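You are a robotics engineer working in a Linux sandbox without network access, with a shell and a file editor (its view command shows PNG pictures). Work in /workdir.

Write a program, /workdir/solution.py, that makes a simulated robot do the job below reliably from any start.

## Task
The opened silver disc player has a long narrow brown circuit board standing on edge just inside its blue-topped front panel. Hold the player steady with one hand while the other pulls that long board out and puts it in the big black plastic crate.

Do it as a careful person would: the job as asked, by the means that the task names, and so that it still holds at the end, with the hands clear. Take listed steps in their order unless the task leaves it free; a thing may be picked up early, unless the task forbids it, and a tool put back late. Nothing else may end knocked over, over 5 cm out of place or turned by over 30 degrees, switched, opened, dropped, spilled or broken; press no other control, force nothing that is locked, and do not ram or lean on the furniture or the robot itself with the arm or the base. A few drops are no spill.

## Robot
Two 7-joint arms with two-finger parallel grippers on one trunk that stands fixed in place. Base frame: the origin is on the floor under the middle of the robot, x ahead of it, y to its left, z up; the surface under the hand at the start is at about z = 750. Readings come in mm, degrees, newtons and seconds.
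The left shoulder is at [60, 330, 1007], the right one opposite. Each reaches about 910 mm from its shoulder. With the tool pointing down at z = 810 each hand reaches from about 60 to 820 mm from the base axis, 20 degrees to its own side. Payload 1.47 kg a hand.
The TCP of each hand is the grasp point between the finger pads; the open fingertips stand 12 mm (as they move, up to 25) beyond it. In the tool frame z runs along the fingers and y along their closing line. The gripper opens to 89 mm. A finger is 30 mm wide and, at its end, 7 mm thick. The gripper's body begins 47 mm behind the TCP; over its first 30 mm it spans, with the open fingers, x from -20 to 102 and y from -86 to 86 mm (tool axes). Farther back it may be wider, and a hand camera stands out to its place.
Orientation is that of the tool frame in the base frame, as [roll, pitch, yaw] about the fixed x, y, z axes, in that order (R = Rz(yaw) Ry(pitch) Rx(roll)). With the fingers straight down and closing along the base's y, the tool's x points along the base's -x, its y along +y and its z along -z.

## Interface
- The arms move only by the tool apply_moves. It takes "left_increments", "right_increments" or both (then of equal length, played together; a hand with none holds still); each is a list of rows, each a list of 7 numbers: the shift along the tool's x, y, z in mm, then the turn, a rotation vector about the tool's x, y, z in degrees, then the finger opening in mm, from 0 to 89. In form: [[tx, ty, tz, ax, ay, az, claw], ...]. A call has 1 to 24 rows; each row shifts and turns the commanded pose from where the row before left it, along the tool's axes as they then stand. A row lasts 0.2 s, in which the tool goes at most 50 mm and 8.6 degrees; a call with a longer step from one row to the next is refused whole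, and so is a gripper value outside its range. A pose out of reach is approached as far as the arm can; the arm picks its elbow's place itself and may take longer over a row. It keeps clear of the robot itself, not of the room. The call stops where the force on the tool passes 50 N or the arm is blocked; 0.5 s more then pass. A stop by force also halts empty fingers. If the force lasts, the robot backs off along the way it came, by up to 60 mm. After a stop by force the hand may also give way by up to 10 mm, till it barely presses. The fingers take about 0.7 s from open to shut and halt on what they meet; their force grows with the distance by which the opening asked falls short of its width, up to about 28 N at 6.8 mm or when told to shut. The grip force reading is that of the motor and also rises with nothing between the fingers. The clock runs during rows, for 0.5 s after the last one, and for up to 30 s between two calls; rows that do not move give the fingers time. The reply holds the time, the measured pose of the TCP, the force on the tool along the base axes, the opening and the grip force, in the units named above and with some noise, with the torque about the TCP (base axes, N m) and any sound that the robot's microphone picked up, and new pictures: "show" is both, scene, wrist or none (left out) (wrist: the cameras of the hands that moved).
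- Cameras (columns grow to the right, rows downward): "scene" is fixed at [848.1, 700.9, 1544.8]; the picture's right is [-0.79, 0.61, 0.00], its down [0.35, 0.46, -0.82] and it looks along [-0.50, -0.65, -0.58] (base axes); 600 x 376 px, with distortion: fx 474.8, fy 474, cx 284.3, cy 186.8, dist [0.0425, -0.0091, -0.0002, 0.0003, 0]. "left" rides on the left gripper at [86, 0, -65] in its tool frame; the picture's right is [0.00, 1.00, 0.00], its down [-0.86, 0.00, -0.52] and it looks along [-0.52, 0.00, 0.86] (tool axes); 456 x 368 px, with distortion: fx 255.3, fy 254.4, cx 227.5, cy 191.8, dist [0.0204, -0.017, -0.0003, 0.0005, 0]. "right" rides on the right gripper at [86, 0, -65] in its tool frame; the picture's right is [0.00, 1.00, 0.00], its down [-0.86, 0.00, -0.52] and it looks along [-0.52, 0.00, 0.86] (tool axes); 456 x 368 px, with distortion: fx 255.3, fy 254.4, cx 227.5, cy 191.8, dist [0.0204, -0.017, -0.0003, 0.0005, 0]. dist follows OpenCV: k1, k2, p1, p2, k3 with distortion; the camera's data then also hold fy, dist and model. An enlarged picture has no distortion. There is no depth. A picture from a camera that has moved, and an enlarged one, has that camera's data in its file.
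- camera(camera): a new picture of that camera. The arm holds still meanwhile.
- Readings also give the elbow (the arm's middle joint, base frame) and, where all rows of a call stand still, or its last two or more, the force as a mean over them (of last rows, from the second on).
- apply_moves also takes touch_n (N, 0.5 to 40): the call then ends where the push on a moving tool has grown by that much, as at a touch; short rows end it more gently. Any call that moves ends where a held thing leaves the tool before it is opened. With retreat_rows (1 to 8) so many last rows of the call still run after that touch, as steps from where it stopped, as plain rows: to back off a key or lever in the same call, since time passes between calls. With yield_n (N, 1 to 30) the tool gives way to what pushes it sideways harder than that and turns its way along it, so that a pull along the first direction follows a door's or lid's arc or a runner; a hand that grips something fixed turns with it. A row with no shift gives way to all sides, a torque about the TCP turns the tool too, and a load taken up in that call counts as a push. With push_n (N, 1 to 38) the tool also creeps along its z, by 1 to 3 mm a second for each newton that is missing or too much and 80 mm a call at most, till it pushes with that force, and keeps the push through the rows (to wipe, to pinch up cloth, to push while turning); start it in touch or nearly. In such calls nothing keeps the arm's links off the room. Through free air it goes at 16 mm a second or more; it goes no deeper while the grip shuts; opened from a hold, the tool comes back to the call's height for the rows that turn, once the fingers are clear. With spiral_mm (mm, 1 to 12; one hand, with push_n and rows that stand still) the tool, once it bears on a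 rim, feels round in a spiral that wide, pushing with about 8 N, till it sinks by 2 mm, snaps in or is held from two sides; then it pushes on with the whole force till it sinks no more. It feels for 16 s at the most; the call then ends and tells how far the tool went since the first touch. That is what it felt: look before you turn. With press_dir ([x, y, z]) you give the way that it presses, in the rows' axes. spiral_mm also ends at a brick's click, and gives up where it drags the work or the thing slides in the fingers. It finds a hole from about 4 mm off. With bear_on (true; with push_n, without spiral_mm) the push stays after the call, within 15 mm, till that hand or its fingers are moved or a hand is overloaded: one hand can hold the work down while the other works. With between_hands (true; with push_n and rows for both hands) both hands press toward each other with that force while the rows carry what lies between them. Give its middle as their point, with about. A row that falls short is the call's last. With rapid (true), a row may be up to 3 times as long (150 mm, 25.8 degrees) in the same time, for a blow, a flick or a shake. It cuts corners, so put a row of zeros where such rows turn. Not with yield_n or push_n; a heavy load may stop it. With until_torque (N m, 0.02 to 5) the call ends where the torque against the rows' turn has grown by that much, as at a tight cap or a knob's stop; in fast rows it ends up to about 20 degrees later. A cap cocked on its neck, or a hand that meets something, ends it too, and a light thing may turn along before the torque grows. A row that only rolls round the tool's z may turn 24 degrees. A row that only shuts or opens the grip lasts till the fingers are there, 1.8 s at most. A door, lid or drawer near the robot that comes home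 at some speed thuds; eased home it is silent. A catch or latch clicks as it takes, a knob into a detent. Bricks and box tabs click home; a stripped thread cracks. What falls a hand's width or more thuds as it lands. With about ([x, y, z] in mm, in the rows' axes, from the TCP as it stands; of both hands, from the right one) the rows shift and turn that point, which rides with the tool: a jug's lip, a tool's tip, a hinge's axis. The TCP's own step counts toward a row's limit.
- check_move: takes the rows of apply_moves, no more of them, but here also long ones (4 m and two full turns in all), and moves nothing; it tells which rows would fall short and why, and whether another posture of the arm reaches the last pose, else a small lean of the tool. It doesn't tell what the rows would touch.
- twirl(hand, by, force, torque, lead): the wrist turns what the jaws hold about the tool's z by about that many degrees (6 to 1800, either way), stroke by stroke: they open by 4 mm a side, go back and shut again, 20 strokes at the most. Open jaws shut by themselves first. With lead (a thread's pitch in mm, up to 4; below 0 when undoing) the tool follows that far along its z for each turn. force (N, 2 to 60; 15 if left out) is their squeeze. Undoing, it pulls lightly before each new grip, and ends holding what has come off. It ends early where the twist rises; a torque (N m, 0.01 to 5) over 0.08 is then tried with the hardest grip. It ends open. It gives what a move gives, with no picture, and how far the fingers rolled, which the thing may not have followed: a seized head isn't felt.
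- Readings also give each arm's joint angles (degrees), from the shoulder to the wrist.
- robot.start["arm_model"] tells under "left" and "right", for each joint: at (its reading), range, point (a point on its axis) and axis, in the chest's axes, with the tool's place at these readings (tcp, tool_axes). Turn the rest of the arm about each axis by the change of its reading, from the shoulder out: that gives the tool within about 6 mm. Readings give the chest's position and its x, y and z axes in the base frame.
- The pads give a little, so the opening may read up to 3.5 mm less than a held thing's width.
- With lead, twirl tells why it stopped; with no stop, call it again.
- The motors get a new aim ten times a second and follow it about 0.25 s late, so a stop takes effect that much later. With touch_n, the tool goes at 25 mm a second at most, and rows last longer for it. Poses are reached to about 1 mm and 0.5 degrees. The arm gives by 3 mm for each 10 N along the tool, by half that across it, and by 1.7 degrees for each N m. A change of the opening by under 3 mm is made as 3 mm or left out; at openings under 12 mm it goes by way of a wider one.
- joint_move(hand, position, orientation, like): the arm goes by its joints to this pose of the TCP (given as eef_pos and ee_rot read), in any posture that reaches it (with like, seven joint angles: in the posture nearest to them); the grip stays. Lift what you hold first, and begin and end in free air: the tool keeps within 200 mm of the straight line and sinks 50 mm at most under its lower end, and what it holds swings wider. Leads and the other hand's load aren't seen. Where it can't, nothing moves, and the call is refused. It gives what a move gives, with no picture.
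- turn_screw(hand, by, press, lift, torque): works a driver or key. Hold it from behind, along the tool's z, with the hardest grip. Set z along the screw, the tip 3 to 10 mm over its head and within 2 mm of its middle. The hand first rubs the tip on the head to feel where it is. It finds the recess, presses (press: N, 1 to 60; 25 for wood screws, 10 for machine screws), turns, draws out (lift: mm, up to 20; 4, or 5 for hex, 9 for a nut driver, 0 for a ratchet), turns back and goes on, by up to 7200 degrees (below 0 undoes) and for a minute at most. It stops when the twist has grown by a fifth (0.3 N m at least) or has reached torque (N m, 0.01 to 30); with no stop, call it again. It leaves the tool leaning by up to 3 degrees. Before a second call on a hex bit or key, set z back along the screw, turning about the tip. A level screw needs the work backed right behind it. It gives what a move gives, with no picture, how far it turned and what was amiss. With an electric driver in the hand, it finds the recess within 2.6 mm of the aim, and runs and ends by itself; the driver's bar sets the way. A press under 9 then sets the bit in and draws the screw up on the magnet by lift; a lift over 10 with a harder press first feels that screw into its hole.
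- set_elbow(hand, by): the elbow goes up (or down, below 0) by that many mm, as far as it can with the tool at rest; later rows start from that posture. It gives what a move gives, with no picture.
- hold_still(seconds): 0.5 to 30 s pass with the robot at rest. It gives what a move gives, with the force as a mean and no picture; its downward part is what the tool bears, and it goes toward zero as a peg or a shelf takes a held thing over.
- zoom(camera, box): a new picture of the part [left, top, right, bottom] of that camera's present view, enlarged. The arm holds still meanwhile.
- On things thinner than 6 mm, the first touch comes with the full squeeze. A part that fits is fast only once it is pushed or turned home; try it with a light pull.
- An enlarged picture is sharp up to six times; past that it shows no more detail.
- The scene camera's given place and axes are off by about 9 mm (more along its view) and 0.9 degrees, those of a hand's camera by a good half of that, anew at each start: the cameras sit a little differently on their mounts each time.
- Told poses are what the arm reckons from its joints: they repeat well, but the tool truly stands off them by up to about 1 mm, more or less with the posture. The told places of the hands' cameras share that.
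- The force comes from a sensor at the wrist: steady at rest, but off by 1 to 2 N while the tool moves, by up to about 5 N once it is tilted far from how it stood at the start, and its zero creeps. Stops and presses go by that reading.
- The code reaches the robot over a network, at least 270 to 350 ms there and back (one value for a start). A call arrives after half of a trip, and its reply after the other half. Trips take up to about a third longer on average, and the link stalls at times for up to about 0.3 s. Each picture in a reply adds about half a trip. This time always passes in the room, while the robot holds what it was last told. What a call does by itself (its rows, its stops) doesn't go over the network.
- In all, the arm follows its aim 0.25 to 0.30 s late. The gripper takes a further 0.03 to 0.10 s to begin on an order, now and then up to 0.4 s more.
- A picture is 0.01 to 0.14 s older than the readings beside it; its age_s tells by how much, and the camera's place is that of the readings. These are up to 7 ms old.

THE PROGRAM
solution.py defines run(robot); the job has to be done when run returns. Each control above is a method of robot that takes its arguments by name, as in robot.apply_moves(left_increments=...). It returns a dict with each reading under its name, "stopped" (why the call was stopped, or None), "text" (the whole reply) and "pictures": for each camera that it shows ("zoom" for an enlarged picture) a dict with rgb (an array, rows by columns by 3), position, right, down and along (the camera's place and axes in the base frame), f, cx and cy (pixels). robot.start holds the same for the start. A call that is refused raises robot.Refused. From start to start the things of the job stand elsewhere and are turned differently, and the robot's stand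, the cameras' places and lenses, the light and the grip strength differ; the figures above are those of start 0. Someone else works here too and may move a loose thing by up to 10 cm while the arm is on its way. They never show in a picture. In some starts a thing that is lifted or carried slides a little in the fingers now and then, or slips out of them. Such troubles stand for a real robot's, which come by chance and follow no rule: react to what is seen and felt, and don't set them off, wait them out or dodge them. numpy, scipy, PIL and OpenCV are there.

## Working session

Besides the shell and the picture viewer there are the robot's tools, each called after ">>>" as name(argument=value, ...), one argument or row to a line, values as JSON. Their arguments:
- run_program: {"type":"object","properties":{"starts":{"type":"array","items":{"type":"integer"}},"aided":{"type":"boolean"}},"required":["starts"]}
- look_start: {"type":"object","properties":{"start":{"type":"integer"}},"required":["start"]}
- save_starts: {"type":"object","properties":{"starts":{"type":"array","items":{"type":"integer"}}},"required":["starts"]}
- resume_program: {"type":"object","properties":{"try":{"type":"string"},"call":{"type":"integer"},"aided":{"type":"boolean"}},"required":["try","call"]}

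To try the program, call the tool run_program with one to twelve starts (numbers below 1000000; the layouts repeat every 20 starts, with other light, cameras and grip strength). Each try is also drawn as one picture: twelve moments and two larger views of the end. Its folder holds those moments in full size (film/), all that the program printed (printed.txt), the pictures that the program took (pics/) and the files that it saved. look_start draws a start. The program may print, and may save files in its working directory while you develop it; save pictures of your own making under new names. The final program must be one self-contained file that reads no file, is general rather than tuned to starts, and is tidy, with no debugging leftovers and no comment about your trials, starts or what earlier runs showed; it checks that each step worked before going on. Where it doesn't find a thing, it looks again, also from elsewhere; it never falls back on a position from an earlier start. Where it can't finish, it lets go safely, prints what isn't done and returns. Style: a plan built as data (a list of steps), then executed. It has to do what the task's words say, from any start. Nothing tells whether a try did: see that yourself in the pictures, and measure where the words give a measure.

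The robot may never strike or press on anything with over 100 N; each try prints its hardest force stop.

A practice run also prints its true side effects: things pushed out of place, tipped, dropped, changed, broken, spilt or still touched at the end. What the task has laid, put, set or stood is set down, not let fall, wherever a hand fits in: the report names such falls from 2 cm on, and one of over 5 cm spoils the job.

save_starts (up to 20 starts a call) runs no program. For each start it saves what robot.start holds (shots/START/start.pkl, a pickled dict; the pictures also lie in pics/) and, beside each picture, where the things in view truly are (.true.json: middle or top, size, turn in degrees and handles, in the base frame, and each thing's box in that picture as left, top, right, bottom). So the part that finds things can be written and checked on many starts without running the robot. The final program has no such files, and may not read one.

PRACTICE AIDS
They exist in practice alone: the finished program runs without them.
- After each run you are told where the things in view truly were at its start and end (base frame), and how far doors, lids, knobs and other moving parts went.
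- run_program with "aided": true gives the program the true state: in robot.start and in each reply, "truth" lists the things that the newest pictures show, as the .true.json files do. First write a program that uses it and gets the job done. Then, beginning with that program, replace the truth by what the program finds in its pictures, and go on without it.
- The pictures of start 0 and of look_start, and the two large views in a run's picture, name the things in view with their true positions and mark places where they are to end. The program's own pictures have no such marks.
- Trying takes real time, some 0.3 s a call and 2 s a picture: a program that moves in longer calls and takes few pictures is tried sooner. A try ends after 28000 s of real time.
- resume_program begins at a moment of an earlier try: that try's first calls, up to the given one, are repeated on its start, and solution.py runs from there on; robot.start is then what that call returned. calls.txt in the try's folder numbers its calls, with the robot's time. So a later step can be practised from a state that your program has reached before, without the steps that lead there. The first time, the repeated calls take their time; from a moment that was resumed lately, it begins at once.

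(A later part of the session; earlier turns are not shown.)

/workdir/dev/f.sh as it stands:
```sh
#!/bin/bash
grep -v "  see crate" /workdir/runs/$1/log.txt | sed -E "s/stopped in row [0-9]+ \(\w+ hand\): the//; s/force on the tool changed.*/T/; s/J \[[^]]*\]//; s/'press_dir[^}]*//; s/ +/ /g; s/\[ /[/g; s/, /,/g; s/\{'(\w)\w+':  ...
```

```bash
cd /workdir && cat src/d_vision.py; cat dev/trace.py
```

```text
# ---------------------------------------------------------------- seeing

def colour_cues(rgb):
    """Maps from 0 to 1: how blue, ochre, green, light, dark or like a white wire a pixel is."""
    smooth = cv2.GaussianBlur(rgb, (0, 0), 0.8)
    neutral = np.median(smooth.reshape(-1, 3), axis=0) + 1
    r, g, b = np.moveaxis(smooth * neutral.mean() / neutral, 2, 0)
    total = r + g + b + 15
    light = np.clip(0.6 + np.log(total / (3 * neutral.mean() + 15)), 0, 1)
    ridge = cv2.morphologyEx(np.log(b + 10), cv2.MORPH_TOPHAT, np.ones((9, 9)))
    cues = {
        "blue": ((b - np.maximum(r, g)) / total - 0.02) / 0.05 * (smooth.min(axis=2) < 205),
        "ochre": ((np.minimum(r, g) - b) / total - 0.02) / 0.09,
        "green": ((g - np.maximum(r, b)) / total - 0.02) / 0.07,
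        "light": light,
        "dark": 1 - light,
        "wire": cv2.dilate(ridge, np.ones((3, 3))),
    }
    return {name: np.clip(cue, 0, 1).astype(np.float32) for name, cue in cues.items()}


def read(image, pixels):
    """The image's values at an array of (column, row) places."""
    flat = pixels.reshape(pixels.shape[0], -1, 2).astype(np.float32)
    values = cv2.remap(image, flat, None, cv2.INTER_LINEAR, borderMode=cv2.BORDER_REPLICATE)
    return values.reshape(pixels.shape[:-1] + image.shape[2:])


class Mount:
    """How far a camera sits off its told place (shift and turn), and how sure that is."""

    def __init__(self, shift, angle):
        self.error = np.zeros(6)
        self.weight = np.diag(1 / np.repeat([shift, angle], 3) ** 2)


class View:
    """One picture together with the camera that took it."""

    def __init__(self, picture, mount):
        self.rgb = np.asarray(picture["rgb"], np.float32)
        self.cues = colour_cues(self.rgb)
        self.mount = mount
        self.told = Pose(picture["position"],
                         np.column_stack([picture[k] for k in ("right", "down", "along")]))
        self.focal = np.array([picture["f"], picture.get("fy", picture["f"])])
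        self.centre = np.array([picture["cx"], picture["cy"]])
        self.dist = picture.get("dist", [0.0] * 5)

    def camera(self, error=None):
        return self.told @ Pose(np.zeros(3), np.eye(3)).nudged(
            self.mount.error if error is None else error)

    def project(self, points, error=None):
        q = self.camera(error).inverse()(points)
        x, y = np.moveaxis(np.clip(q[..., :2] / np.maximum(q[..., 2:], 1.0), -2, 2), -1, 0)
        k1, k2, p1, p2, k3 = self.dist
        r2 = np.minimum(x * x + y * y, 2.0)
        radial = 1 + r2 * (k1 + r2 * (k2 + r2 * k3))
        u = x * radial + 2 * p1 * x * y + p2 * (r2 + 2 * x * x)
        v = y * radial + 2 * p2 * x * y + p1 * (r2 + 2 * y * y)
        return np.stack([u, v], axis=-1) * self.focal + self.centre

    def shows(self, pixels, margin=3):
        size = np.array(self.rgb.shape[1::-1])
        return np.all((pixels >= margin) & (pixels < size - margin), axis=-1)

    def contrast(self, cue, plane):
        """The cue on a grid of points, less its mean in their neighbourhood; 0 out of sight."""
        pixels = self.project(plane)
        seen = self.shows(pixels).astype(np.float32)
        values = read(self.cues[cue], pixels) * seen
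        around = cv2.blur(values, (31, 31)) / np.maximum(cv2.blur(seen, (31, 31)), 1e-3)
        return (values - around) * seen


def corners(face, grow=0.0):
    (x0, x1), (y0, y1) = np.add([face.x, face.y], [-grow, grow])
    return np.array([[x0, y0, face.z], [x1, y0, face.z], [x1, y1, face.z], [x0, y1, face.z]])


def stencil(faces, yaw, cell):
    """A kernel that gives the faces' mean less the mean of a band round them."""
    half = int(max(np.hypot(*corners(f).T[:2]).max() for f in faces) / cell) + 5
    masks = np.zeros((2, 2 * half + 1, 2 * half + 1), np.uint8)
    for (mask, grow), face in itertools.product(zip(masks, (0, 9)), faces):
        shape = (corners(face, grow - cell / 2) @ turn(Z, yaw).T)[:, :2] / cell + half
        cv2.fillConvexPoly(mask, np.int32(shape * 16), 255, cv2.LINE_AA, 4)
    inside, band = masks[0], cv2.subtract(masks[1], masks[0])
    return np.float32(inside / inside.sum() - band / band.sum())


def search(views, model, height=TABLE, near=None, cell=4.0):
    """The place and yaw at that height where the model suits the pictures best."""
    low, high = ((0, -750), (950, 750)) if near is None else (near.p[:2] - 380, near.p[:2] + 380)
    gx, gy = np.meshgrid(*(np.arange(a, b, cell) for a, b in zip(low, high)))
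    layers = []
    for (cue, z), faces in itertools.groupby(model.faces, lambda f: (f.cue, f.z)):
        plane = np.stack([gx, gy, np.full_like(gx, height + z)], axis=-1)
        layers.append((list(faces), sum(view.contrast(cue, plane) for view in views)))
    if near is None:
        yaws, allowed = np.arange(0, model.period, 3), True
    else:
        yaws = near.yaw + np.arange(-39, 40, 3)
        allowed = np.hypot(gx - near.p[0], gy - near.p[1]) < 150
    best = (-np.inf, None)
    for yaw in yaws:
        score = allowed * sum(
            cv2.filter2D(values, -1, stencil(faces, yaw, cell), borderType=cv2.BORDER_CONSTANT)
            for faces, values in layers)
        at = np.unravel_index(np.argmax(score), score.shape)
        if score[at] > best[0]:
            best = (score[at], Pose([gx[at], gy[at], height], turn(Z, yaw)))
    return best[1]


def outline(model):
    """Points along the faces' edges, with the edges' directions, the ways out and the cues."""
    rows = []
    for face in model.faces:
        for a, b in zip(corners(face), np.roll(corners(face), -1, axis=0)):
            length, along = np.linalg.norm(b - a), unit(b - a)
            count = 0 if length < 15 else max(2, int(length / 13))
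            rows += [(a + (b - a) * (i + 0.5) / count, along, np.cross(along, Z), face.cue)
                     for i in range(count)]
    return [np.array(column) for column in zip(*rows)]


def find_edges(view, model, pose, error, reach):
    """Seeks each outline point's edge within reach (mm). Gives the points that have one,
    the pixels where it lies, its normals in the picture, and the picture's scale there."""
    points, along, out, cues = outline(model)
    pixels, ahead, outside = (view.project(pose(points + d), error) for d in (0, along, out))
    tangent = ahead - pixels
    scale = np.linalg.norm(tangent, axis=1)
    normal = unit(tangent[:, ::-1] * [1, -1])
    normal *= np.sign(np.sum(normal * (outside - pixels), axis=1))[:, None]
    limit = np.clip(reach * scale, 2.5, 26)[:, None]
    steps = np.arange(-int(limit.max()) - 4, int(limit.max()) + 4.1, 0.5)
    grid = (pixels[:, None, None] + steps[:, None, None] * normal[:, None, None]
            + np.linspace(-3.5, 3.5, 7)[:, None] * tangent[:, None, None])
    slope = np.linalg.norm(np.gradient(read(view.rgb, grid).mean(axis=2), axis=1), axis=2)
    cue = np.zeros_like(slope)
    for name in set(cues):
        cue[cues == name] = read(view.cues[name], grid[cues == name]).mean(axis=2)
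    fall = (np.roll(cue, 5, axis=1) - np.roll(cue, -5, axis=1)) * (np.abs(steps) <= limit)
    best = np.argmax(np.sqrt(slope) * fall, axis=1)
    offset = steps[best]
    for _ in range(3):
        weight = slope ** 2 * np.exp(-0.5 * (steps - offset[:, None]) ** 2) + 1e-9
        offset = weight @ steps / weight.sum(axis=1)
    found = pixels + offset[:, None] * normal
    least = np.where(np.isin(cues, ("light", "dark")), 0.06, 0.3)
    good = (fall[np.arange(len(best)), best] > least) & view.shows(found) & view.shows(pixels)
    return points[good], found[good], normal[good], scale[good]


def fit(views, model, pose, learn=False):
    """Fits the model's pose, and the mount of the one camera that took the views, to the edges.
    Gives the pose and the number of edge points that agree with it in each view."""
    mount, start, error = views[0].mount, pose, views[0].mount.error.copy()
    size = 12 + 3 * len(views)
    prior = np.zeros((size, size))
    prior[:6, :6], prior[6:12, 6:12] = np.diag(model.freedom ** -2), mount.weight
    prior[12:, 12:] = np.diag(np.repeat([0.6] * (len(views) - 1) + [0.1], 3) ** -2.0)
    wobble = np.zeros((len(views), 3))
    for reach in (14, 14, 9, 5, 3, 2):
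        edges = [find_edges(v, model, pose.shifted(w), error, reach) for v, w in zip(views, wobble)]
        for _ in range(4):
            turned = rotation_vector(pose.R @ start.R.T)
            system, agree = prior.copy(), []
            pull = -prior @ np.r_[pose.p - start.p, turned, error - mount.error, wobble.ravel()]
            for i, (view, (points, found, normal, scale)) in enumerate(zip(views, edges)):
                def miss(step):
                    placed = pose.nudged(step[:6]).shifted(wobble[i])(points)
                    pixels = view.project(placed, error + step[6:])
                    return np.sum((pixels - found) * normal, axis=1) / np.hypot(0.45, 0.4 * scale)
                now = miss(np.zeros(12))
                slopes = np.zeros((len(now), size))
                slopes[:, :12] = np.array([miss(d) - now for d in np.eye(12) * 0.01]).T / 0.01
                slopes[:, 12 + 3 * i:15 + 3 * i] = slopes[:, :3]
                weighted = slopes.T / (1 + (now / (0.5 * reach)) ** 2) ** 2
                system += weighted @ slopes
                pull -= weighted @ now
                agree.append(int(np.sum(np.abs(now) < 1.5)))
            step = np.linalg.solve(system, pull)
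            pose, error = pose.nudged(step[:6]), error + step[6:12]
            wobble += step[12:].reshape(-1, 3)
    if learn:
        mount.error, mount.weight = error, np.linalg.inv(np.linalg.inv(system)[6:12, 6:12])
    return pose, agree


def best_fit(views, model, guesses):
    """Of the fits that start at the guesses, the one that most edge points agree with.
    In a close match the earlier guess wins."""
    fits = [fit(views, model, guess) for guess in guesses]
    return fits[np.argmax([sum(agree) - place for place, (_, agree) in enumerate(fits)])]


class Standing:
    """A thing that stands on the table, followed from picture to picture."""

    def __init__(self, model):
        self.model, self.pose, self.views = model, None, []

    def follow(self, view, learn=False):
        """Takes in a new picture and tells whether it shows the thing."""
        guesses = [search([view], self.model, near=self.pose)]
        if self.pose is not None:
            guesses.insert(0, on_table(self.pose))
        pose, (agree,) = best_fit([view], self.model, guesses)
        if agree < self.model.proof:
            return False
        self.refine(pose, view, learn)
        return True

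    def still_there(self, view):
        """Takes in a picture that may show only a part of the thing, if it has it where it was."""
        pose, (agree,) = fit([view], self.model, on_table(self.pose))
        if agree < self.model.proof / 2 or max(pose.gap(self.pose)) > 12:
            return False
        self.refine(pose, view)
        return True

    def refine(self, pose, view, learn=False):
        """Earlier pictures of the same camera help, unless the thing has been moved since."""
        if self.pose is None or np.any(np.greater(pose.gap(self.pose), (15, 2))):
            self.views = []
        self.views.append(view)
        views = [earlier for earlier in self.views if earlier.mount is view.mount]
        self.pose, _ = fit(views[-4:], self.model, on_table(pose), learn)


def find_board(views, slot):
    """The pose of the board wherever it stands or lies, or None if it is not to be seen."""
    guesses = [slot] + [search(views, BOARD, TABLE + height) for height in (15, 55, 110, 170)]
    rough, _ = best_fit(views, BOARD, guesses)
    along = sorted(range(-100, 101, 25), key=abs)
    shifts = [-15 * Z, -30 * Z, *np.outer(along, rough.R[:, 1])]
    pose, agree = best_fit(views, BOARD, map(rough.shifted, shifts))
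    if sorted(agree)[-2] < BOARD.proof:
        return None
    pose, _ = fit(views, BOARD, pose, learn=True)

    def wire_shown(way_round):
        return sum(read(view.cues["wire"], view.project(way_round(LOOP))).mean() for view in views)

    return max((pose.turned(Y, a).turned(Z, b) for a in (0, 180) for b in (0, 180)), key=wire_shown)


# ---- development trace
import pickle as _pk, time as _tm
_log = open('log.txt', 'w'); np.set_printoptions(precision=1, suppress=True, linewidth=200)
def _p(*a): print(*a, file=_log, flush=True)
_play = Hand.play
def _tplay(s, steps, **o):
    try: return _play(s, steps, **o)
    finally:
        r = s.readings
        _p('   %5.1f'%r['time'], s.name[0], len(steps), o or '', s.pose.p, np.array(r[s.name+'_ee_rot']), 'F', s.force, 'w', s.width, 'J', [round(a) for a in r[s.name+'_joint angles']], (r['stopped'] or '')[:75], [l for l in r['text'].split('\n') if 'heard' in l] or '')
Hand.play = _tplay
_follow = Standing.follow
def _tfollow(s, v, learn=False):
    ok = _follow(s, v, learn)
    _p('   see', s.model.name, ok, None if s.pose is None else (s.pose.p, round(s.pose.yaw, 1)), len(s.views), v.mount.error if learn else '')
    return ok
Standing.follow = _tfollow
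_fb = find_board; _n = [0]
def find_board(views, slot):
    b = _fb(views, slot); _n[0] += 1
    _pk.dump(dict(views=[(v.rgb.astype('u1'), v.told.p, v.told.R, v.focal, v.centre, v.dist) for v in views], err=views[0].mount.error, w=views[0].mount.weight, slot=(slot.p, slot.R), found=b and (b.p, b.R)), open(f'fb{_n[0]}.pkl', 'wb'))
    if b:
        q = SLOT @ slot.inverse() @ b
        _p('   board', b.p, 'in player', q.p, 'x', q.R[:, 0].round(2).tolist(), 'y', q.R[:, 1].round(2).tolist(), fit(views, BOARD, b if b.R[2,2]>0 else b.turned(Y,180))[1])
    return b
def _wrap(st):
    def act(job):
        _p(st.name); t = _tm.process_time()
        try: st.action(job)
        except Exception as e: _p('  !!', repr(e)); raise
        finally:
            if st.action is grip_board and job.grip: _p('   grip', job.worker.name, round(job.grip.merit), job.grip.pose.p, round(job.grip.opening), job.route and job.route.goal.model.name)
    return st._replace(action=act)
PLAN = [_wrap(st) for st in PLAN]
_fs = find_swing
def find_swing(view, tool, in_hand, player):
    r = _fs(view, tool, in_hand, player)
    if r: _p('   swing', np.round(r.gap(in_hand)))
    return r
_fs2 = find_swing; _m = [0]
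def find_swing(view, tool, in_hand, player):
    v = view; _m[0] += 1
    _pk.dump(dict(view=(v.rgb.astype('u1'), v.told.p, v.told.R, v.focal, v.centre, v.dist), err=v.mount.error, tool=(tool.p, tool.R), in_hand=(in_hand.p, in_hand.R), player=(player.p, player.R)), open(f'sw{_m[0]}.pkl', 'wb'))
    return _fs2(view, tool, in_hand, player)
_st = Standing.still_there
def _tst(s, v):
    r = _st(s, v); p, ag = fit([v], s.model, on_table(s.pose)); _p('   still', r, s.pose.p, p.p, ag); return r
Standing.still_there = _tst

_re = Hand.stand_by
def _tre(s):
    _re(s); _p('      standby %.1f' % s.readings['time'], s.name[0], [round(a) for a in s.readings[s.name+'_joint angles']], s.readings[s.name+'_elbow'], s.readings['stopped'] or '')
Hand.stand_by = _tre
```

```bash
cd /workdir && cat runs/059_start10/printed.txt; dev/f.sh 059_start10 | sed -n 1,140p
```

```text
dropped at 127 [544.3 266.5 934.7]
Could not lift the board: forced.
Could not see the board in the crate: it lies elsewhere.
Done: the board lies in the crate.
find the player and the crate
 10.1 l 19 [350.2 520.9 1120.8] [180. 0. -44.8] F [0. -0.4 0.4] w 88.8 
 16.1 r 19 [349.7 -520.5 1119.3] [179.9 -0.2 45. ] F [-0.5 0.4 0.3] w 88.8 
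 20.1 r 9 [388.2 -195.6 1101.9] [-180. -25.8 59.8] F [-0.4 0. -0.1] w 88.8 
 24.1 r 9 [350.4 -521.4 1119.7] [-179.8 -0.1 45.1] F [0.7 0.3 -0.3] w 88.8 
 27.4 l 7 [375.5 242.6 1103. ] [-179.9 -26.2 -60.1] F [-1.2 -0.2 0.1] w 88.8 
 30.8 l 7 [349.8 521.3 1119.8] [179.8 0.2 -44.8] F [0.4 -0.3 -0.2] w 88.8 
share the work between the hands
hold the player
measure where the board is
grip the board
 72.8 r 14 [555.8 227.6 916. ] [-179.8 -25. 87.8] F [-0.4 0.1 0.2] w 88.8 
 75.5 r 3 [556.8 259.4 846.5] [180. -25.1 87.9] F [-0.3 -0.1 -0.2] w 13.6 
 78.1 r 2 t3 [557.3 278.9 807. ] [179.5 -25. 88.6] F [-0.1 0. 0.3] w 13.6 
 81.6 r 12 y1 [558.3 278. 807.3] [178.9 -25. 88.8] F [1.3 0.8 0.1] w 4.8 
 grip right 166 [557.4 278.4 806.6] 14 crate
pull the board out
 83.3 r 4 [558.3 277.7 807.4] [178.9 -25.1 88.9] F [3.5 3.1 -5.4] w 4.8 
 85.0 r 4 [557.6 278.4 819.2] [178.9 -25.1 88.8] F [-0.3 0.1 -0.1] w 4.8 ['heard: pop']
 87.7 r 9 [550.3 273.5 882.1] [178.9 -24.8 88.7] F [-0.1 0.1 -0.3] w 4.8 
lift the board
 89.3 r 3 [545. 266.1 934.5] [178.9 -24.8 88.8] F [-0.3 0.2 -0.1] w 4.8 
 90.8 r 2 [544.5 266.1 934.8] [178.8 -24.9 88.8] F [-0.1 0.1 0.4] w 30.0 
 92.3 r 1 [544.3 266.5 934.7] [178.8 -24.9 88.8] F [0. 0.1 0.1] w 0.0 
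 !! Slipped('forced')
let go
 94.0 r 2 [544.7 266.3 934.5] [178.8 -24.9 88.8] F [0. 0.2 0. ] w 14.0 
 95.7 r 4 [544. 256.3 957.4] [178.8 -24.9 88.8] F [-0.2 0.2 0.1] w 14.0 
 97.1 r 3 [540.4 251.2 988.4] [178.8 -24.9 88.8] F [-0.2 0.2 -0.1] w 14.0 
 103.0 r 21 [348.7 -518.2 1121.3] [179.9 0. 45. ] F [-0.4 0.3 0.2] w 14.0 
 107.4 l 8 {'push_n': 1,} [430. 390.8 791.3] [-179.9 0.1 -146. ] F [-0.3 -0.6 3.1] w 2.0 
 108.9 l 2 [430. 390.8 791.3] [-179.9 0.1 -145.9] F [0.2 0. 0. ] w 20.0 
 110.5 l 4 [430. 391. 816.6] [-179.9 0.2 -146. ] F [0.1 -0.3 -0.2] w 20.0 
 112.0 l 3 [429.6 391.1 879.4] [-179.9 0.1 -146. ] F [0.4 0.2 0. ] w 20.0 
 115.8 l 14 [350.4 520.8 1120.2] [179.9 0. -45. ] F [0.2 0.4 0.1] w 20.0 
find the board again
 board [415. 174.2 776.5] in player [-71.1 9.2 26.5] x [0.11,-0.03,-0.99] y [0.05,1.0,-0.03] [34,43,43]
 T opened d [384.0,238.0,778.0] 124.0 0
 TRUE [415.0,186.0,777.0] 121.0 3 est [412.6 185. 776.8] 7
 138.6 r 19 [349.9 -520.3 1120.2] [-180. -0.1 45. ] F [0.1 0. 0.2] w 88.3 
 !! Setback('it lies elsewhere')
share the work between the hands
hold the player
measure where the board is
grip the board
 185.9 r 10 [538.5 221.4 916.9] [178.7 -25.8 85.6] F [-0.2 0.1 0.3] w 88.3 
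 188.8 r 3 [541.6 253.4 849.1] [178.7 -25.9 86.1] F [0.1 -0.1 -0.3] w 14.4 
 191.6 r 2 t3 [543.6 273.1 809.5] [178.6 -26.2 85.7] F [-0.4 0.2 0.1] w 14.4 
 195.5 r 12 y1 [544.1 272.9 809.7] [178.5 -26.2 85.7] F [-0.2 0.1 0.9] w 4.8 
 grip right 192 [545.1 273. 808.5] 14 crate
pull the board out
 197.2 r 4 [543.5 272.6 809.9] [178.7 -26. 85.6] F [-0.7 0. -9. ] w 4.8 
 198.8 r 4 [544.3 273.4 821.6] [178.5 -26.3 85.7] F [-0.3 0.2 0.2] w 4.8 ['heard: pop']
 201.5 r 9 [542.1 276.7 885. ] [178.4 -26.3 85.7] F [-0.1 0.4 -0.2] w 4.8 
lift the board
 204.2 r 9 [525.5 256. 1041. ] [178.7 -25.7 85.6] F [-0.1 0.3 -0.4] w 4.8 
carry the board
 209.6 r 15 [538.3 -102.7 1036.8] [-171.5 -34.5 78. ] F [-0.1 0.4 -0.1] w 4.8 
 still True [399.5 -179.9 748.9] [399.2 -179.9 749.5] [203]
set the board down
 212.2 r 1 [536.9 -105.6 1023.7] [-171.1 -34.7 77.2] F [-0.2 0.2 0. ] w 4.8 
 218.8 r 5 t4 [509.7 -119.3 895.6] [-171.8 -34.7 77.6] F [0. 0.6 -0.2] w 4.8 
 223.1 r 4 t2.5 [509.5 -120.2 818.5] [-171.7 -34.4 77.1] F [-0.2 0.4 0.2] w 4.8 T
 224.2 r 1 [509.2 -120.3 818.5] [-171.7 -34.5 77.2] F [-1.1 0.2 3.8] w 4.8 
 226.1 r 2 [509. -119.9 818.7] [-171.7 -34.4 77.1] F [-0.3 0.2 0.4] w 23.9 
 227.8 r 4 [509.1 -134.7 837.2] [-171.7 -34.4 77.1] F [-0.1 0.3 0.3] w 23.9 
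 230.5 r 9 [509.2 -134.8 989.9] [-171.7 -34.4 77.1] F [-0.2 0.2 0.2] w 23.9 
let go
 233.7 r 11 [352. -520.5 1120.2] [-179.6 0.2 45.1] F [-0.1 0.8 0.3] w 23.9 
 237.4 l 8 {'push_n': 1,} [429.6 391.6 791.5] [-179.8 -0.4 -145.8] F [0.5 -0.1 0.2] w 2.0 
 238.9 l 2 [429.6 391.6 791.5] [-179.8 -0.4 -145.8] F [0.2 0. 0.2] w 20.0 
 240.6 l 4 [428.8 391.6 816.3] [-179.8 -0.3 -145.8] F [0.2 -0.2 0. ] w 20.0 
 242.1 l 3 [428.6 391.5 879.9] [-179.7 -0.3 -145.8] F [0.2 0. -0.1] w 20.0 
 245.8 l 14 [350.3 519.5 1120.4] [-179.9 -0.1 -44.7] F [0.1 -0.1 -0.1] w 20.0 
find the board again
 board [371.5 -210.3 763.2] in player [-365.7 261.1 13.1] x [0.99,-0.11,-0.02] y [0.11,0.99,-0.0] [52,52,52]
 T opened d [384.0,239.0,778.0] 124.0 0
 TRUE [377.0,-209.0,775.0] 133.0 90 est [374. -207.7 773.7] 89
 266.2 r 10 [349.1 -520.2 1120.2] [179.9 -0.4 45.1] F [-0.2 0.5 0.6] w 88.8 
```

```bash
cd /workdir && grep -n -B14 -A8 "forced" runs/059_start160/log.txt | cut -c1-260 | head -60; cat runs/059_start160/printed.txt
```

```text
Could not pull the board out: stopped in row 1 (right hand): the force on the tool passed its limit at 50 N (the readings are from after the stop); the commanded pose is now the measured one.
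Could not see the board in the crate: it lies elsewhere.
Done: the board lies in the crate.
```

```bash
cd /workdir && grep -n -B32 -A12 "passed its limit" runs/059_start160/log.txt | sed -E "s/J \[[^]]*\]//" | cut -c1-240 | head -64; grep -n "" runs/059_start10/calls.txt | sed -n 50,75p | cut -c1-150
```

```text
15-      standby 28.0 r [-1, -27, -24, 115, -11, 90, -67] [-31.9, -350.0, 1288.8] 
16-    30.3 l 7  [ 432.8  287.1 1102.1] [179.9 -25.7 -59.9] F [0.1 0.2 0.4] w 88.8   
17-   see disc player True (array([434.1, 287.6, 749.9]), 123.7) 4 
18-    33.6 l 7  [ 350.2  521.6 1119.2] [-180.    -0.3  -45.3] F [-0.1  0.1  0. ] w 88.8   
19-      standby 34.7 l [0, -28, -24, 115, -11, 90, -67] [-32.8, 349.9, 1289.1] 
20-share the work between the hands
21-hold the player
22-      standby 34.7 r [-1, -27, -24, 115, -11, 90, -67] [-31.9, -350.0, 1288.8] 
23-    42.8 r 21  [ 441.7  289.8 1003.4] [-179.8  -20.9   44.8] F [ 1.1 -0.1  1.4] w 88.8   
24-   see disc player True (array([436.3, 290.3, 749.7]), 123.7) 5 
25-    46.2 r 4  [312.5 328.8 974.6] [179.9 -22.1  33.7] F [0.9 0.2 0.9] w 19.5   
26-   see disc player True (array([434.5, 289.7, 749.6]), 123.8) 6 
27-    50.3 r 7  [355.3 358.3 845.5] [179.9 -22.1  33.7] F [0.9 0.2 0.9] w 19.5   
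28-    53.2 r 2 {'touch_n': 4} [373.1 368.8 799.6] [179.9 -22.1  33.7] F [0.7 0.2 1.1] w 19.5   
29-    56.7 r 12 {'yield_n': 1} [372.9 368.8 799.8] [179.9 -22.1  34. ] F [0.6 0.3 1. ] w 2.0   
30-    59.2 r 8 {'push_n': 18, 'press_dir': [-0.37622426313936563, -0.0016170967012775345, 0.9265272196883907], 'bear_on': True} [373.2 369.7 799.8] [-179.9  -22.5   33.8] F [ -3.1 -10.4  18. ] w 2.0   
31-measure where the board is
32-    64.8 l 23  [482.1 233.  988.4] [-180.   -16.4  105.5] F [0.1 0.1 0. ] w 88.8   
33-    68.8 l 13  [499.  222.2 989.8] [-180.   -16.1   13.9] F [0.  0.2 0.4] w 88.8   
34-   see disc player True (array([434. , 288.4, 750.1]), 123.9) 7 
35-   see disc player True (array([433.8, 288.5, 750.2]), 123.9) 8 
36-grip the board
37-    76.9 l 14  [606.2 276.9 914.8] [180.  -24.7  87.8] F [ 0.4  0.3 -0.1] w 88.8   
38-   see disc player True (array([433.8, 289.2, 750.2]), 123.7) 9 [ 1.8  2.9 -0.4 -0.  -0.1 -0.1]
39-    80.2 l 3  [608.3 310.7 847.7] [180.  -25.   87.8] F [ 0.3  0.1 -0.1] w 13.5   
40-    82.9 l 2 {'touch_n': 3} [608.3 327.3 805.7] [-179.9  -25.    87.3] F [-0.1  0.   0.5] w 13.5   
41-    86.4 l 12 {'yield_n': 1} [609.1 328.2 806.3] [179.6 -25.   87.6] F [1.1 1.  0. ] w 5.0   
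42-   grip left 166 [608.3 328.1 806.4] 14 crate
43-pull the board out
44-    88.1 l 4  [608.8 328.8 807.3] [179.6 -24.8  87.7] F [ 4.9  1.2 -8.1] w 5.0   
45-    89.9 l 4  [609.5 328.3 818.4] [179.7 -25.1  87.5] F [-0.9  0.9 -0.3] w 5.0   ['heard: pop']
46-    92.1 l 7  [606.1 330.6 867.9] [179.7 -25.1  87.5] F [ 0.3  0.4 -0.5] w 5.0   
47:    93.3 l 2  [606.  330.7 867.7] [179.7 -25.1  87.5] F [0.4 0.2 0.1] w 30.0  stopped in row 1 (right hand): the force on the tool passed its limit at 50 
48:  !! Setback('stopped in row 1 (right hand): the force on the tool passed its limit at 50 N (the readings are from after the stop); the commanded pose is now the measured one')
49-let go
50-    96.7 l 3 {'touch_n': 4} [606.7 330.4 815.1] [179.8 -25.1  87.5] F [ 0.  -0.2  0.5] w 30.0  stopped in row 2 (left hand): the force on the tool changed by as much as w 
51-    99.1 l 4  [605.2 319.8 837.6] [179.7 -25.1  87.5] F [0.5 0.3 0.2] w 30.0   
52-   101.8 l 9  [604.9 320.2 990. ] [179.7 -25.1  87.4] F [0.3 0.4 0. ] w 30.0   
53-   107.4 l 22  [ 349.3  519.4 1119.8] [179.8   0.  -44.9] F [0.3 0.4 0.1] w 30.0   
54-      standby 108.7 l [-1, -27, -24, 115, -11, 90, -67] [-32.1, 350.1, 1289.1] 
55-   111.1 r 8 {'push_n': 1, 'press_dir': [-0.3826834323650897, 0.0016124731547648569, 0.9238781253626474], 'bear_on': True} [373.8 370.3 796.3] [-179.9  -22.5   33.7] F [-0.2  0.2  1.2] w 2.0   
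56-   112.6 r 2  [374.2 370.8 798. ] [-179.9  -22.5   33.7] F [0.7 0.3 1.1] w 20.1   
57-   114.3 r 4  [365.9 365.1 820. ] [-179.9  -22.5   33.7] F [0.6 0.3 0.8] w 20.1   
58-   115.8 r 3  [366.3 364.5 879.9] [-179.9  -22.4   33.8] F [0.6 0.2 0.6] w 20.1   
59-   118.2 r 7  [298.  204.4 989.8] [-179.8  -22.6   33.7] F [1.  0.2 1.2] w 20.1   
60-   123.0 r 19  [ 346.8 -519.9 1124.1] [179.8   0.4  44.7] F [-0.3  0.3  0.1] w 20.1   
50:50 122.0 s apply_moves
51:51 122.3 s camera
52:52 125.2 s apply_moves
53:53 125.5 s camera
54:54 128.9 s apply_moves
55:55 129.3 s camera
56:56 133.7 s camera
57:57 138.6 s apply_moves
58:58 140.4 s joint_move
59:59 148.0 s apply_moves
60:60 148.3 s camera
61:61 153.4 s apply_moves
62:62 153.7 s camera
63:63 156.5 s apply_moves
64:64 159.4 s apply_moves
65:65 163.1 s apply_moves
66:66 165.6 s apply_moves
67:67 170.1 s apply_moves
68:68 170.4 s camera
69:69 172.4 s apply_moves
70:70 172.7 s camera
71:71 176.2 s apply_moves
72:72 176.5 s camera
73:73 185.9 s apply_moves
74:74 186.3 s camera
75:75 188.8 s apply_moves
```

```bash
cd /workdir && sed -n 14,40p runs/059_start160/calls.txt; ls runs/059_start160; cp solution.py old/solution_devbuild_ctx7.py; cat > solution.py <<'E'
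def run(robot):
    def show(tag, r):
        print(tag, r['time'], 'R', r['right_eef_pos'], r['right_ee_rot'], r['right_force'], r['right_moment'], r['right_gripper_width'], 'L', r['left_eef_pos'], r['left_force'], r['left_elbow'], r['right_elbow'], r.get('stopped'))
    show('start', robot.start)
    for i in range(3):
        r = robot.apply_moves(left_increments=[[0,0,0,0,0,0,30]]*2)
        show('open', r); print(r['text'][:700] if r['stopped'] else '')
    for i in range(4):
        show('hold', robot.hold_still(seconds=3))
E
```

```text
14 33.6 s apply_moves
15 34.7 s joint_move
16 42.8 s apply_moves
17 43.1 s camera
18 46.2 s apply_moves
19 46.6 s camera
20 50.3 s apply_moves
21 53.2 s apply_moves
22 56.7 s apply_moves
23 59.2 s apply_moves
24 64.8 s apply_moves
25 65.2 s camera
26 68.8 s apply_moves
27 69.1 s camera
28 76.9 s apply_moves
29 77.2 s camera
30 80.2 s apply_moves
31 82.9 s apply_moves
32 86.4 s apply_moves
33 88.1 s apply_moves
34 89.9 s apply_moves
35 92.1 s apply_moves
36 93.3 s apply_moves
37 96.7 s apply_moves
38 99.1 s apply_moves
39 101.8 s apply_moves
40 107.4 s apply_moves
calls.txt
fb1.pkl
fb2.pkl
film
film.png
log.txt
pics
printed.txt
solution.py
```

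>>> resume_program(
  try="059_start160",
  call=35,
)

```text
start 160: the program ran to its end; ended at 112 s after 7 calls; force stops 1, the hardest at 50 N; side effects: disc player is still touched; front board was dropped, not set down; long front panel board was let fall 6 cm into its place; picture: runs/060_start160/film.png
truly, at the start (base frame, mm): opened disc player middle [434.0, 288.0, 778.0], turned 124.0 degrees; long front panel board middle [483.0, 230.0, 781.0], turned 124.0 degrees; plastic crate middle [450.0, -132.0, 835.0], turned -180.0 degrees
truly, at the end (base frame, mm): opened disc player middle [435.0, 289.0, 778.0], turned 124.0 degrees; long front panel board middle [458.0, 256.0, 767.0], turned 27.0 degrees; plastic crate middle [450.0, -132.0, 835.0], turned -180.0 degrees; red wiring loom middle [385.0, 349.0, 772.0]; white loom plug middle [328.0, 278.0, 770.0], turned 124.0 degrees; power supply board middle [525.0, 360.0, 773.0], turned 124.0 degrees; green logic board middle [331.0, 227.0, 766.0], turned 124.0 degrees; adapter cover middle [722.0, 166.0, 787.0], turned 85.0 degrees; tied cable bundle middle [440.0, 580.0, 756.0], turned 115.0 degrees; wall adapter middle [715.0, 159.0, 761.0], turned 85.0 degrees; video tape mechanism middle [783.0, 552.0, 807.0], turned 99.0 degrees; slim hard drive middle [956.0, 229.0, 788.0], turned -133.0 degrees; video recorder chassis middle [913.0, 572.0, 874.0], turned 99.0 degrees; disc loader frame middle [971.0, 234.0, 765.0], turned -133.0 degrees; recorder main board middle [917.0, 569.0, 867.0], turned 99.0 degrees; medium transformer middle [680.0, -80.0, 774.0], turned 105.0 degrees
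truly, parts that move: fan rotor turns from 0 (shut) to 360 (open) degrees: 0 at the start, 0 to 0 on the way, 0 at the end
start 92.1 R [373.5, 370.6, 799.0] [-179.8, -22.9, 33.8] [-1.9, -7.4, 16.9] [-0.2, 0.12, 0.01] 2.0 L [606.0, 330.8, 867.9] [0.3, 0.4, -0.5] [228.1, 348.0, 1252.0] [189.1, -79.1, 1102.0] None
open 93.3 R [375.7, 368.2, 795.6] [179.6, -22.7, 33.7] [2.5, -2.0, 0.9] [-0.28, 0.27, 0.06] 2.0 L [605.9, 330.9, 867.7] [0.4, 0.2, 0.1] [228.1, 347.3, 1251.8] [189.1, -78.9, 1101.0] stopped in row 1 (right hand): the force on the tool passed its limit at 50 N (the readings are from after the stop); the commanded pose is now the measured one
time: 93.3
left_eef_pos: [605.9, 330.9, 867.7]
left_ee_rot: [179.7, -25.1, 87.5]
left_force: [0.4, 0.2, 0.1]
left_mean force: [0.32, 0.33, -0.48]
left_moment: [-0.04, 0.05, 0.03]
left_gripper_width: 30.0
left_gripper_force: 0.1
left_joint angles: [-13.8, 25.1, 26.1, 104.9, -40.9, 63.0, 120.5]
left_elbow: [228.1, 347.3, 1251.8]
right_eef_pos: [375.7, 368.2, 795.6]
right_ee_rot: [179.6, -22.7, 33.7]
right_force: [2.5, -2.0, 0.9]
right_mean force: [-2.09, -9.9, 19.19]
right_moment: [-0.28, 0.27, 0.06]
right_gripper_width: 2.0
right_gripper_force: 24.6
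right_joint angles: [59.9, 61.8, 16.2, 58.0, -37.1, 47.0, 54.1]
right_elbow: [189.1, -78.9, 1101.0]
left joints allow a turn about the tool's z o
open 95.3 R [374.6, 369.5, 796.2] [-180.0, -22.6, 33.7] [2.1, -2.0, 1.0] [-0.09, 0.15, -0.07] 2.0 L [606.0, 330.8, 867.7] [0.3, 0.2, 0.2] [228.1, 347.3, 1251.8] [189.1, -79.0, 1099.9] None

open 96.6 R [374.6, 369.5, 796.3] [-180.0, -22.6, 33.7] [2.2, -2.0, 1.0] [-0.09, 0.15, -0.08] 2.0 L [606.0, 330.8, 867.7] [0.4, 0.3, 0.2] [228.1, 347.3, 1251.8] [189.1, -79.0, 1099.9] None

hold 100.5 R [374.6, 369.5, 796.3] [-180.0, -22.6, 33.7] [2.0, -2.0, 1.0] [-0.09, 0.13, -0.07] 2.0 L [606.0, 330.8, 867.7] [0.3, 0.3, 0.2] [228.1, 347.3, 1251.8] [189.1, -79.0, 1099.9] None
hold 104.5 R [374.6, 369.5, 796.3] [-180.0, -22.6, 33.7] [2.0, -2.0, 0.9] [-0.07, 0.13, -0.08] 2.0 L [606.0, 330.8, 867.7] [0.4, 0.4, 0.2] [228.1, 347.3, 1251.8] [189.1, -79.0, 1099.9] None
hold 108.3 R [374.6, 369.5, 796.3] [-180.0, -22.6, 33.7] [2.1, -1.8, 1.1] [-0.1, 0.16, -0.07] 2.0 L [606.0, 330.8, 867.7] [0.5, 0.2, 0.2] [228.1, 347.3, 1251.8] [189.1, -79.0, 1099.9] None
hold 112.1 R [374.5, 369.5, 796.3] [-180.0, -22.6, 33.7] [2.1, -1.8, 1.2] [-0.12, 0.18, -0.08] 2.0 L [606.0, 330.8, 867.7] [0.4, 0.3, 0.1] [228.1, 347.3, 1251.8] [189.1, -79.0, 1099.9] None
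```

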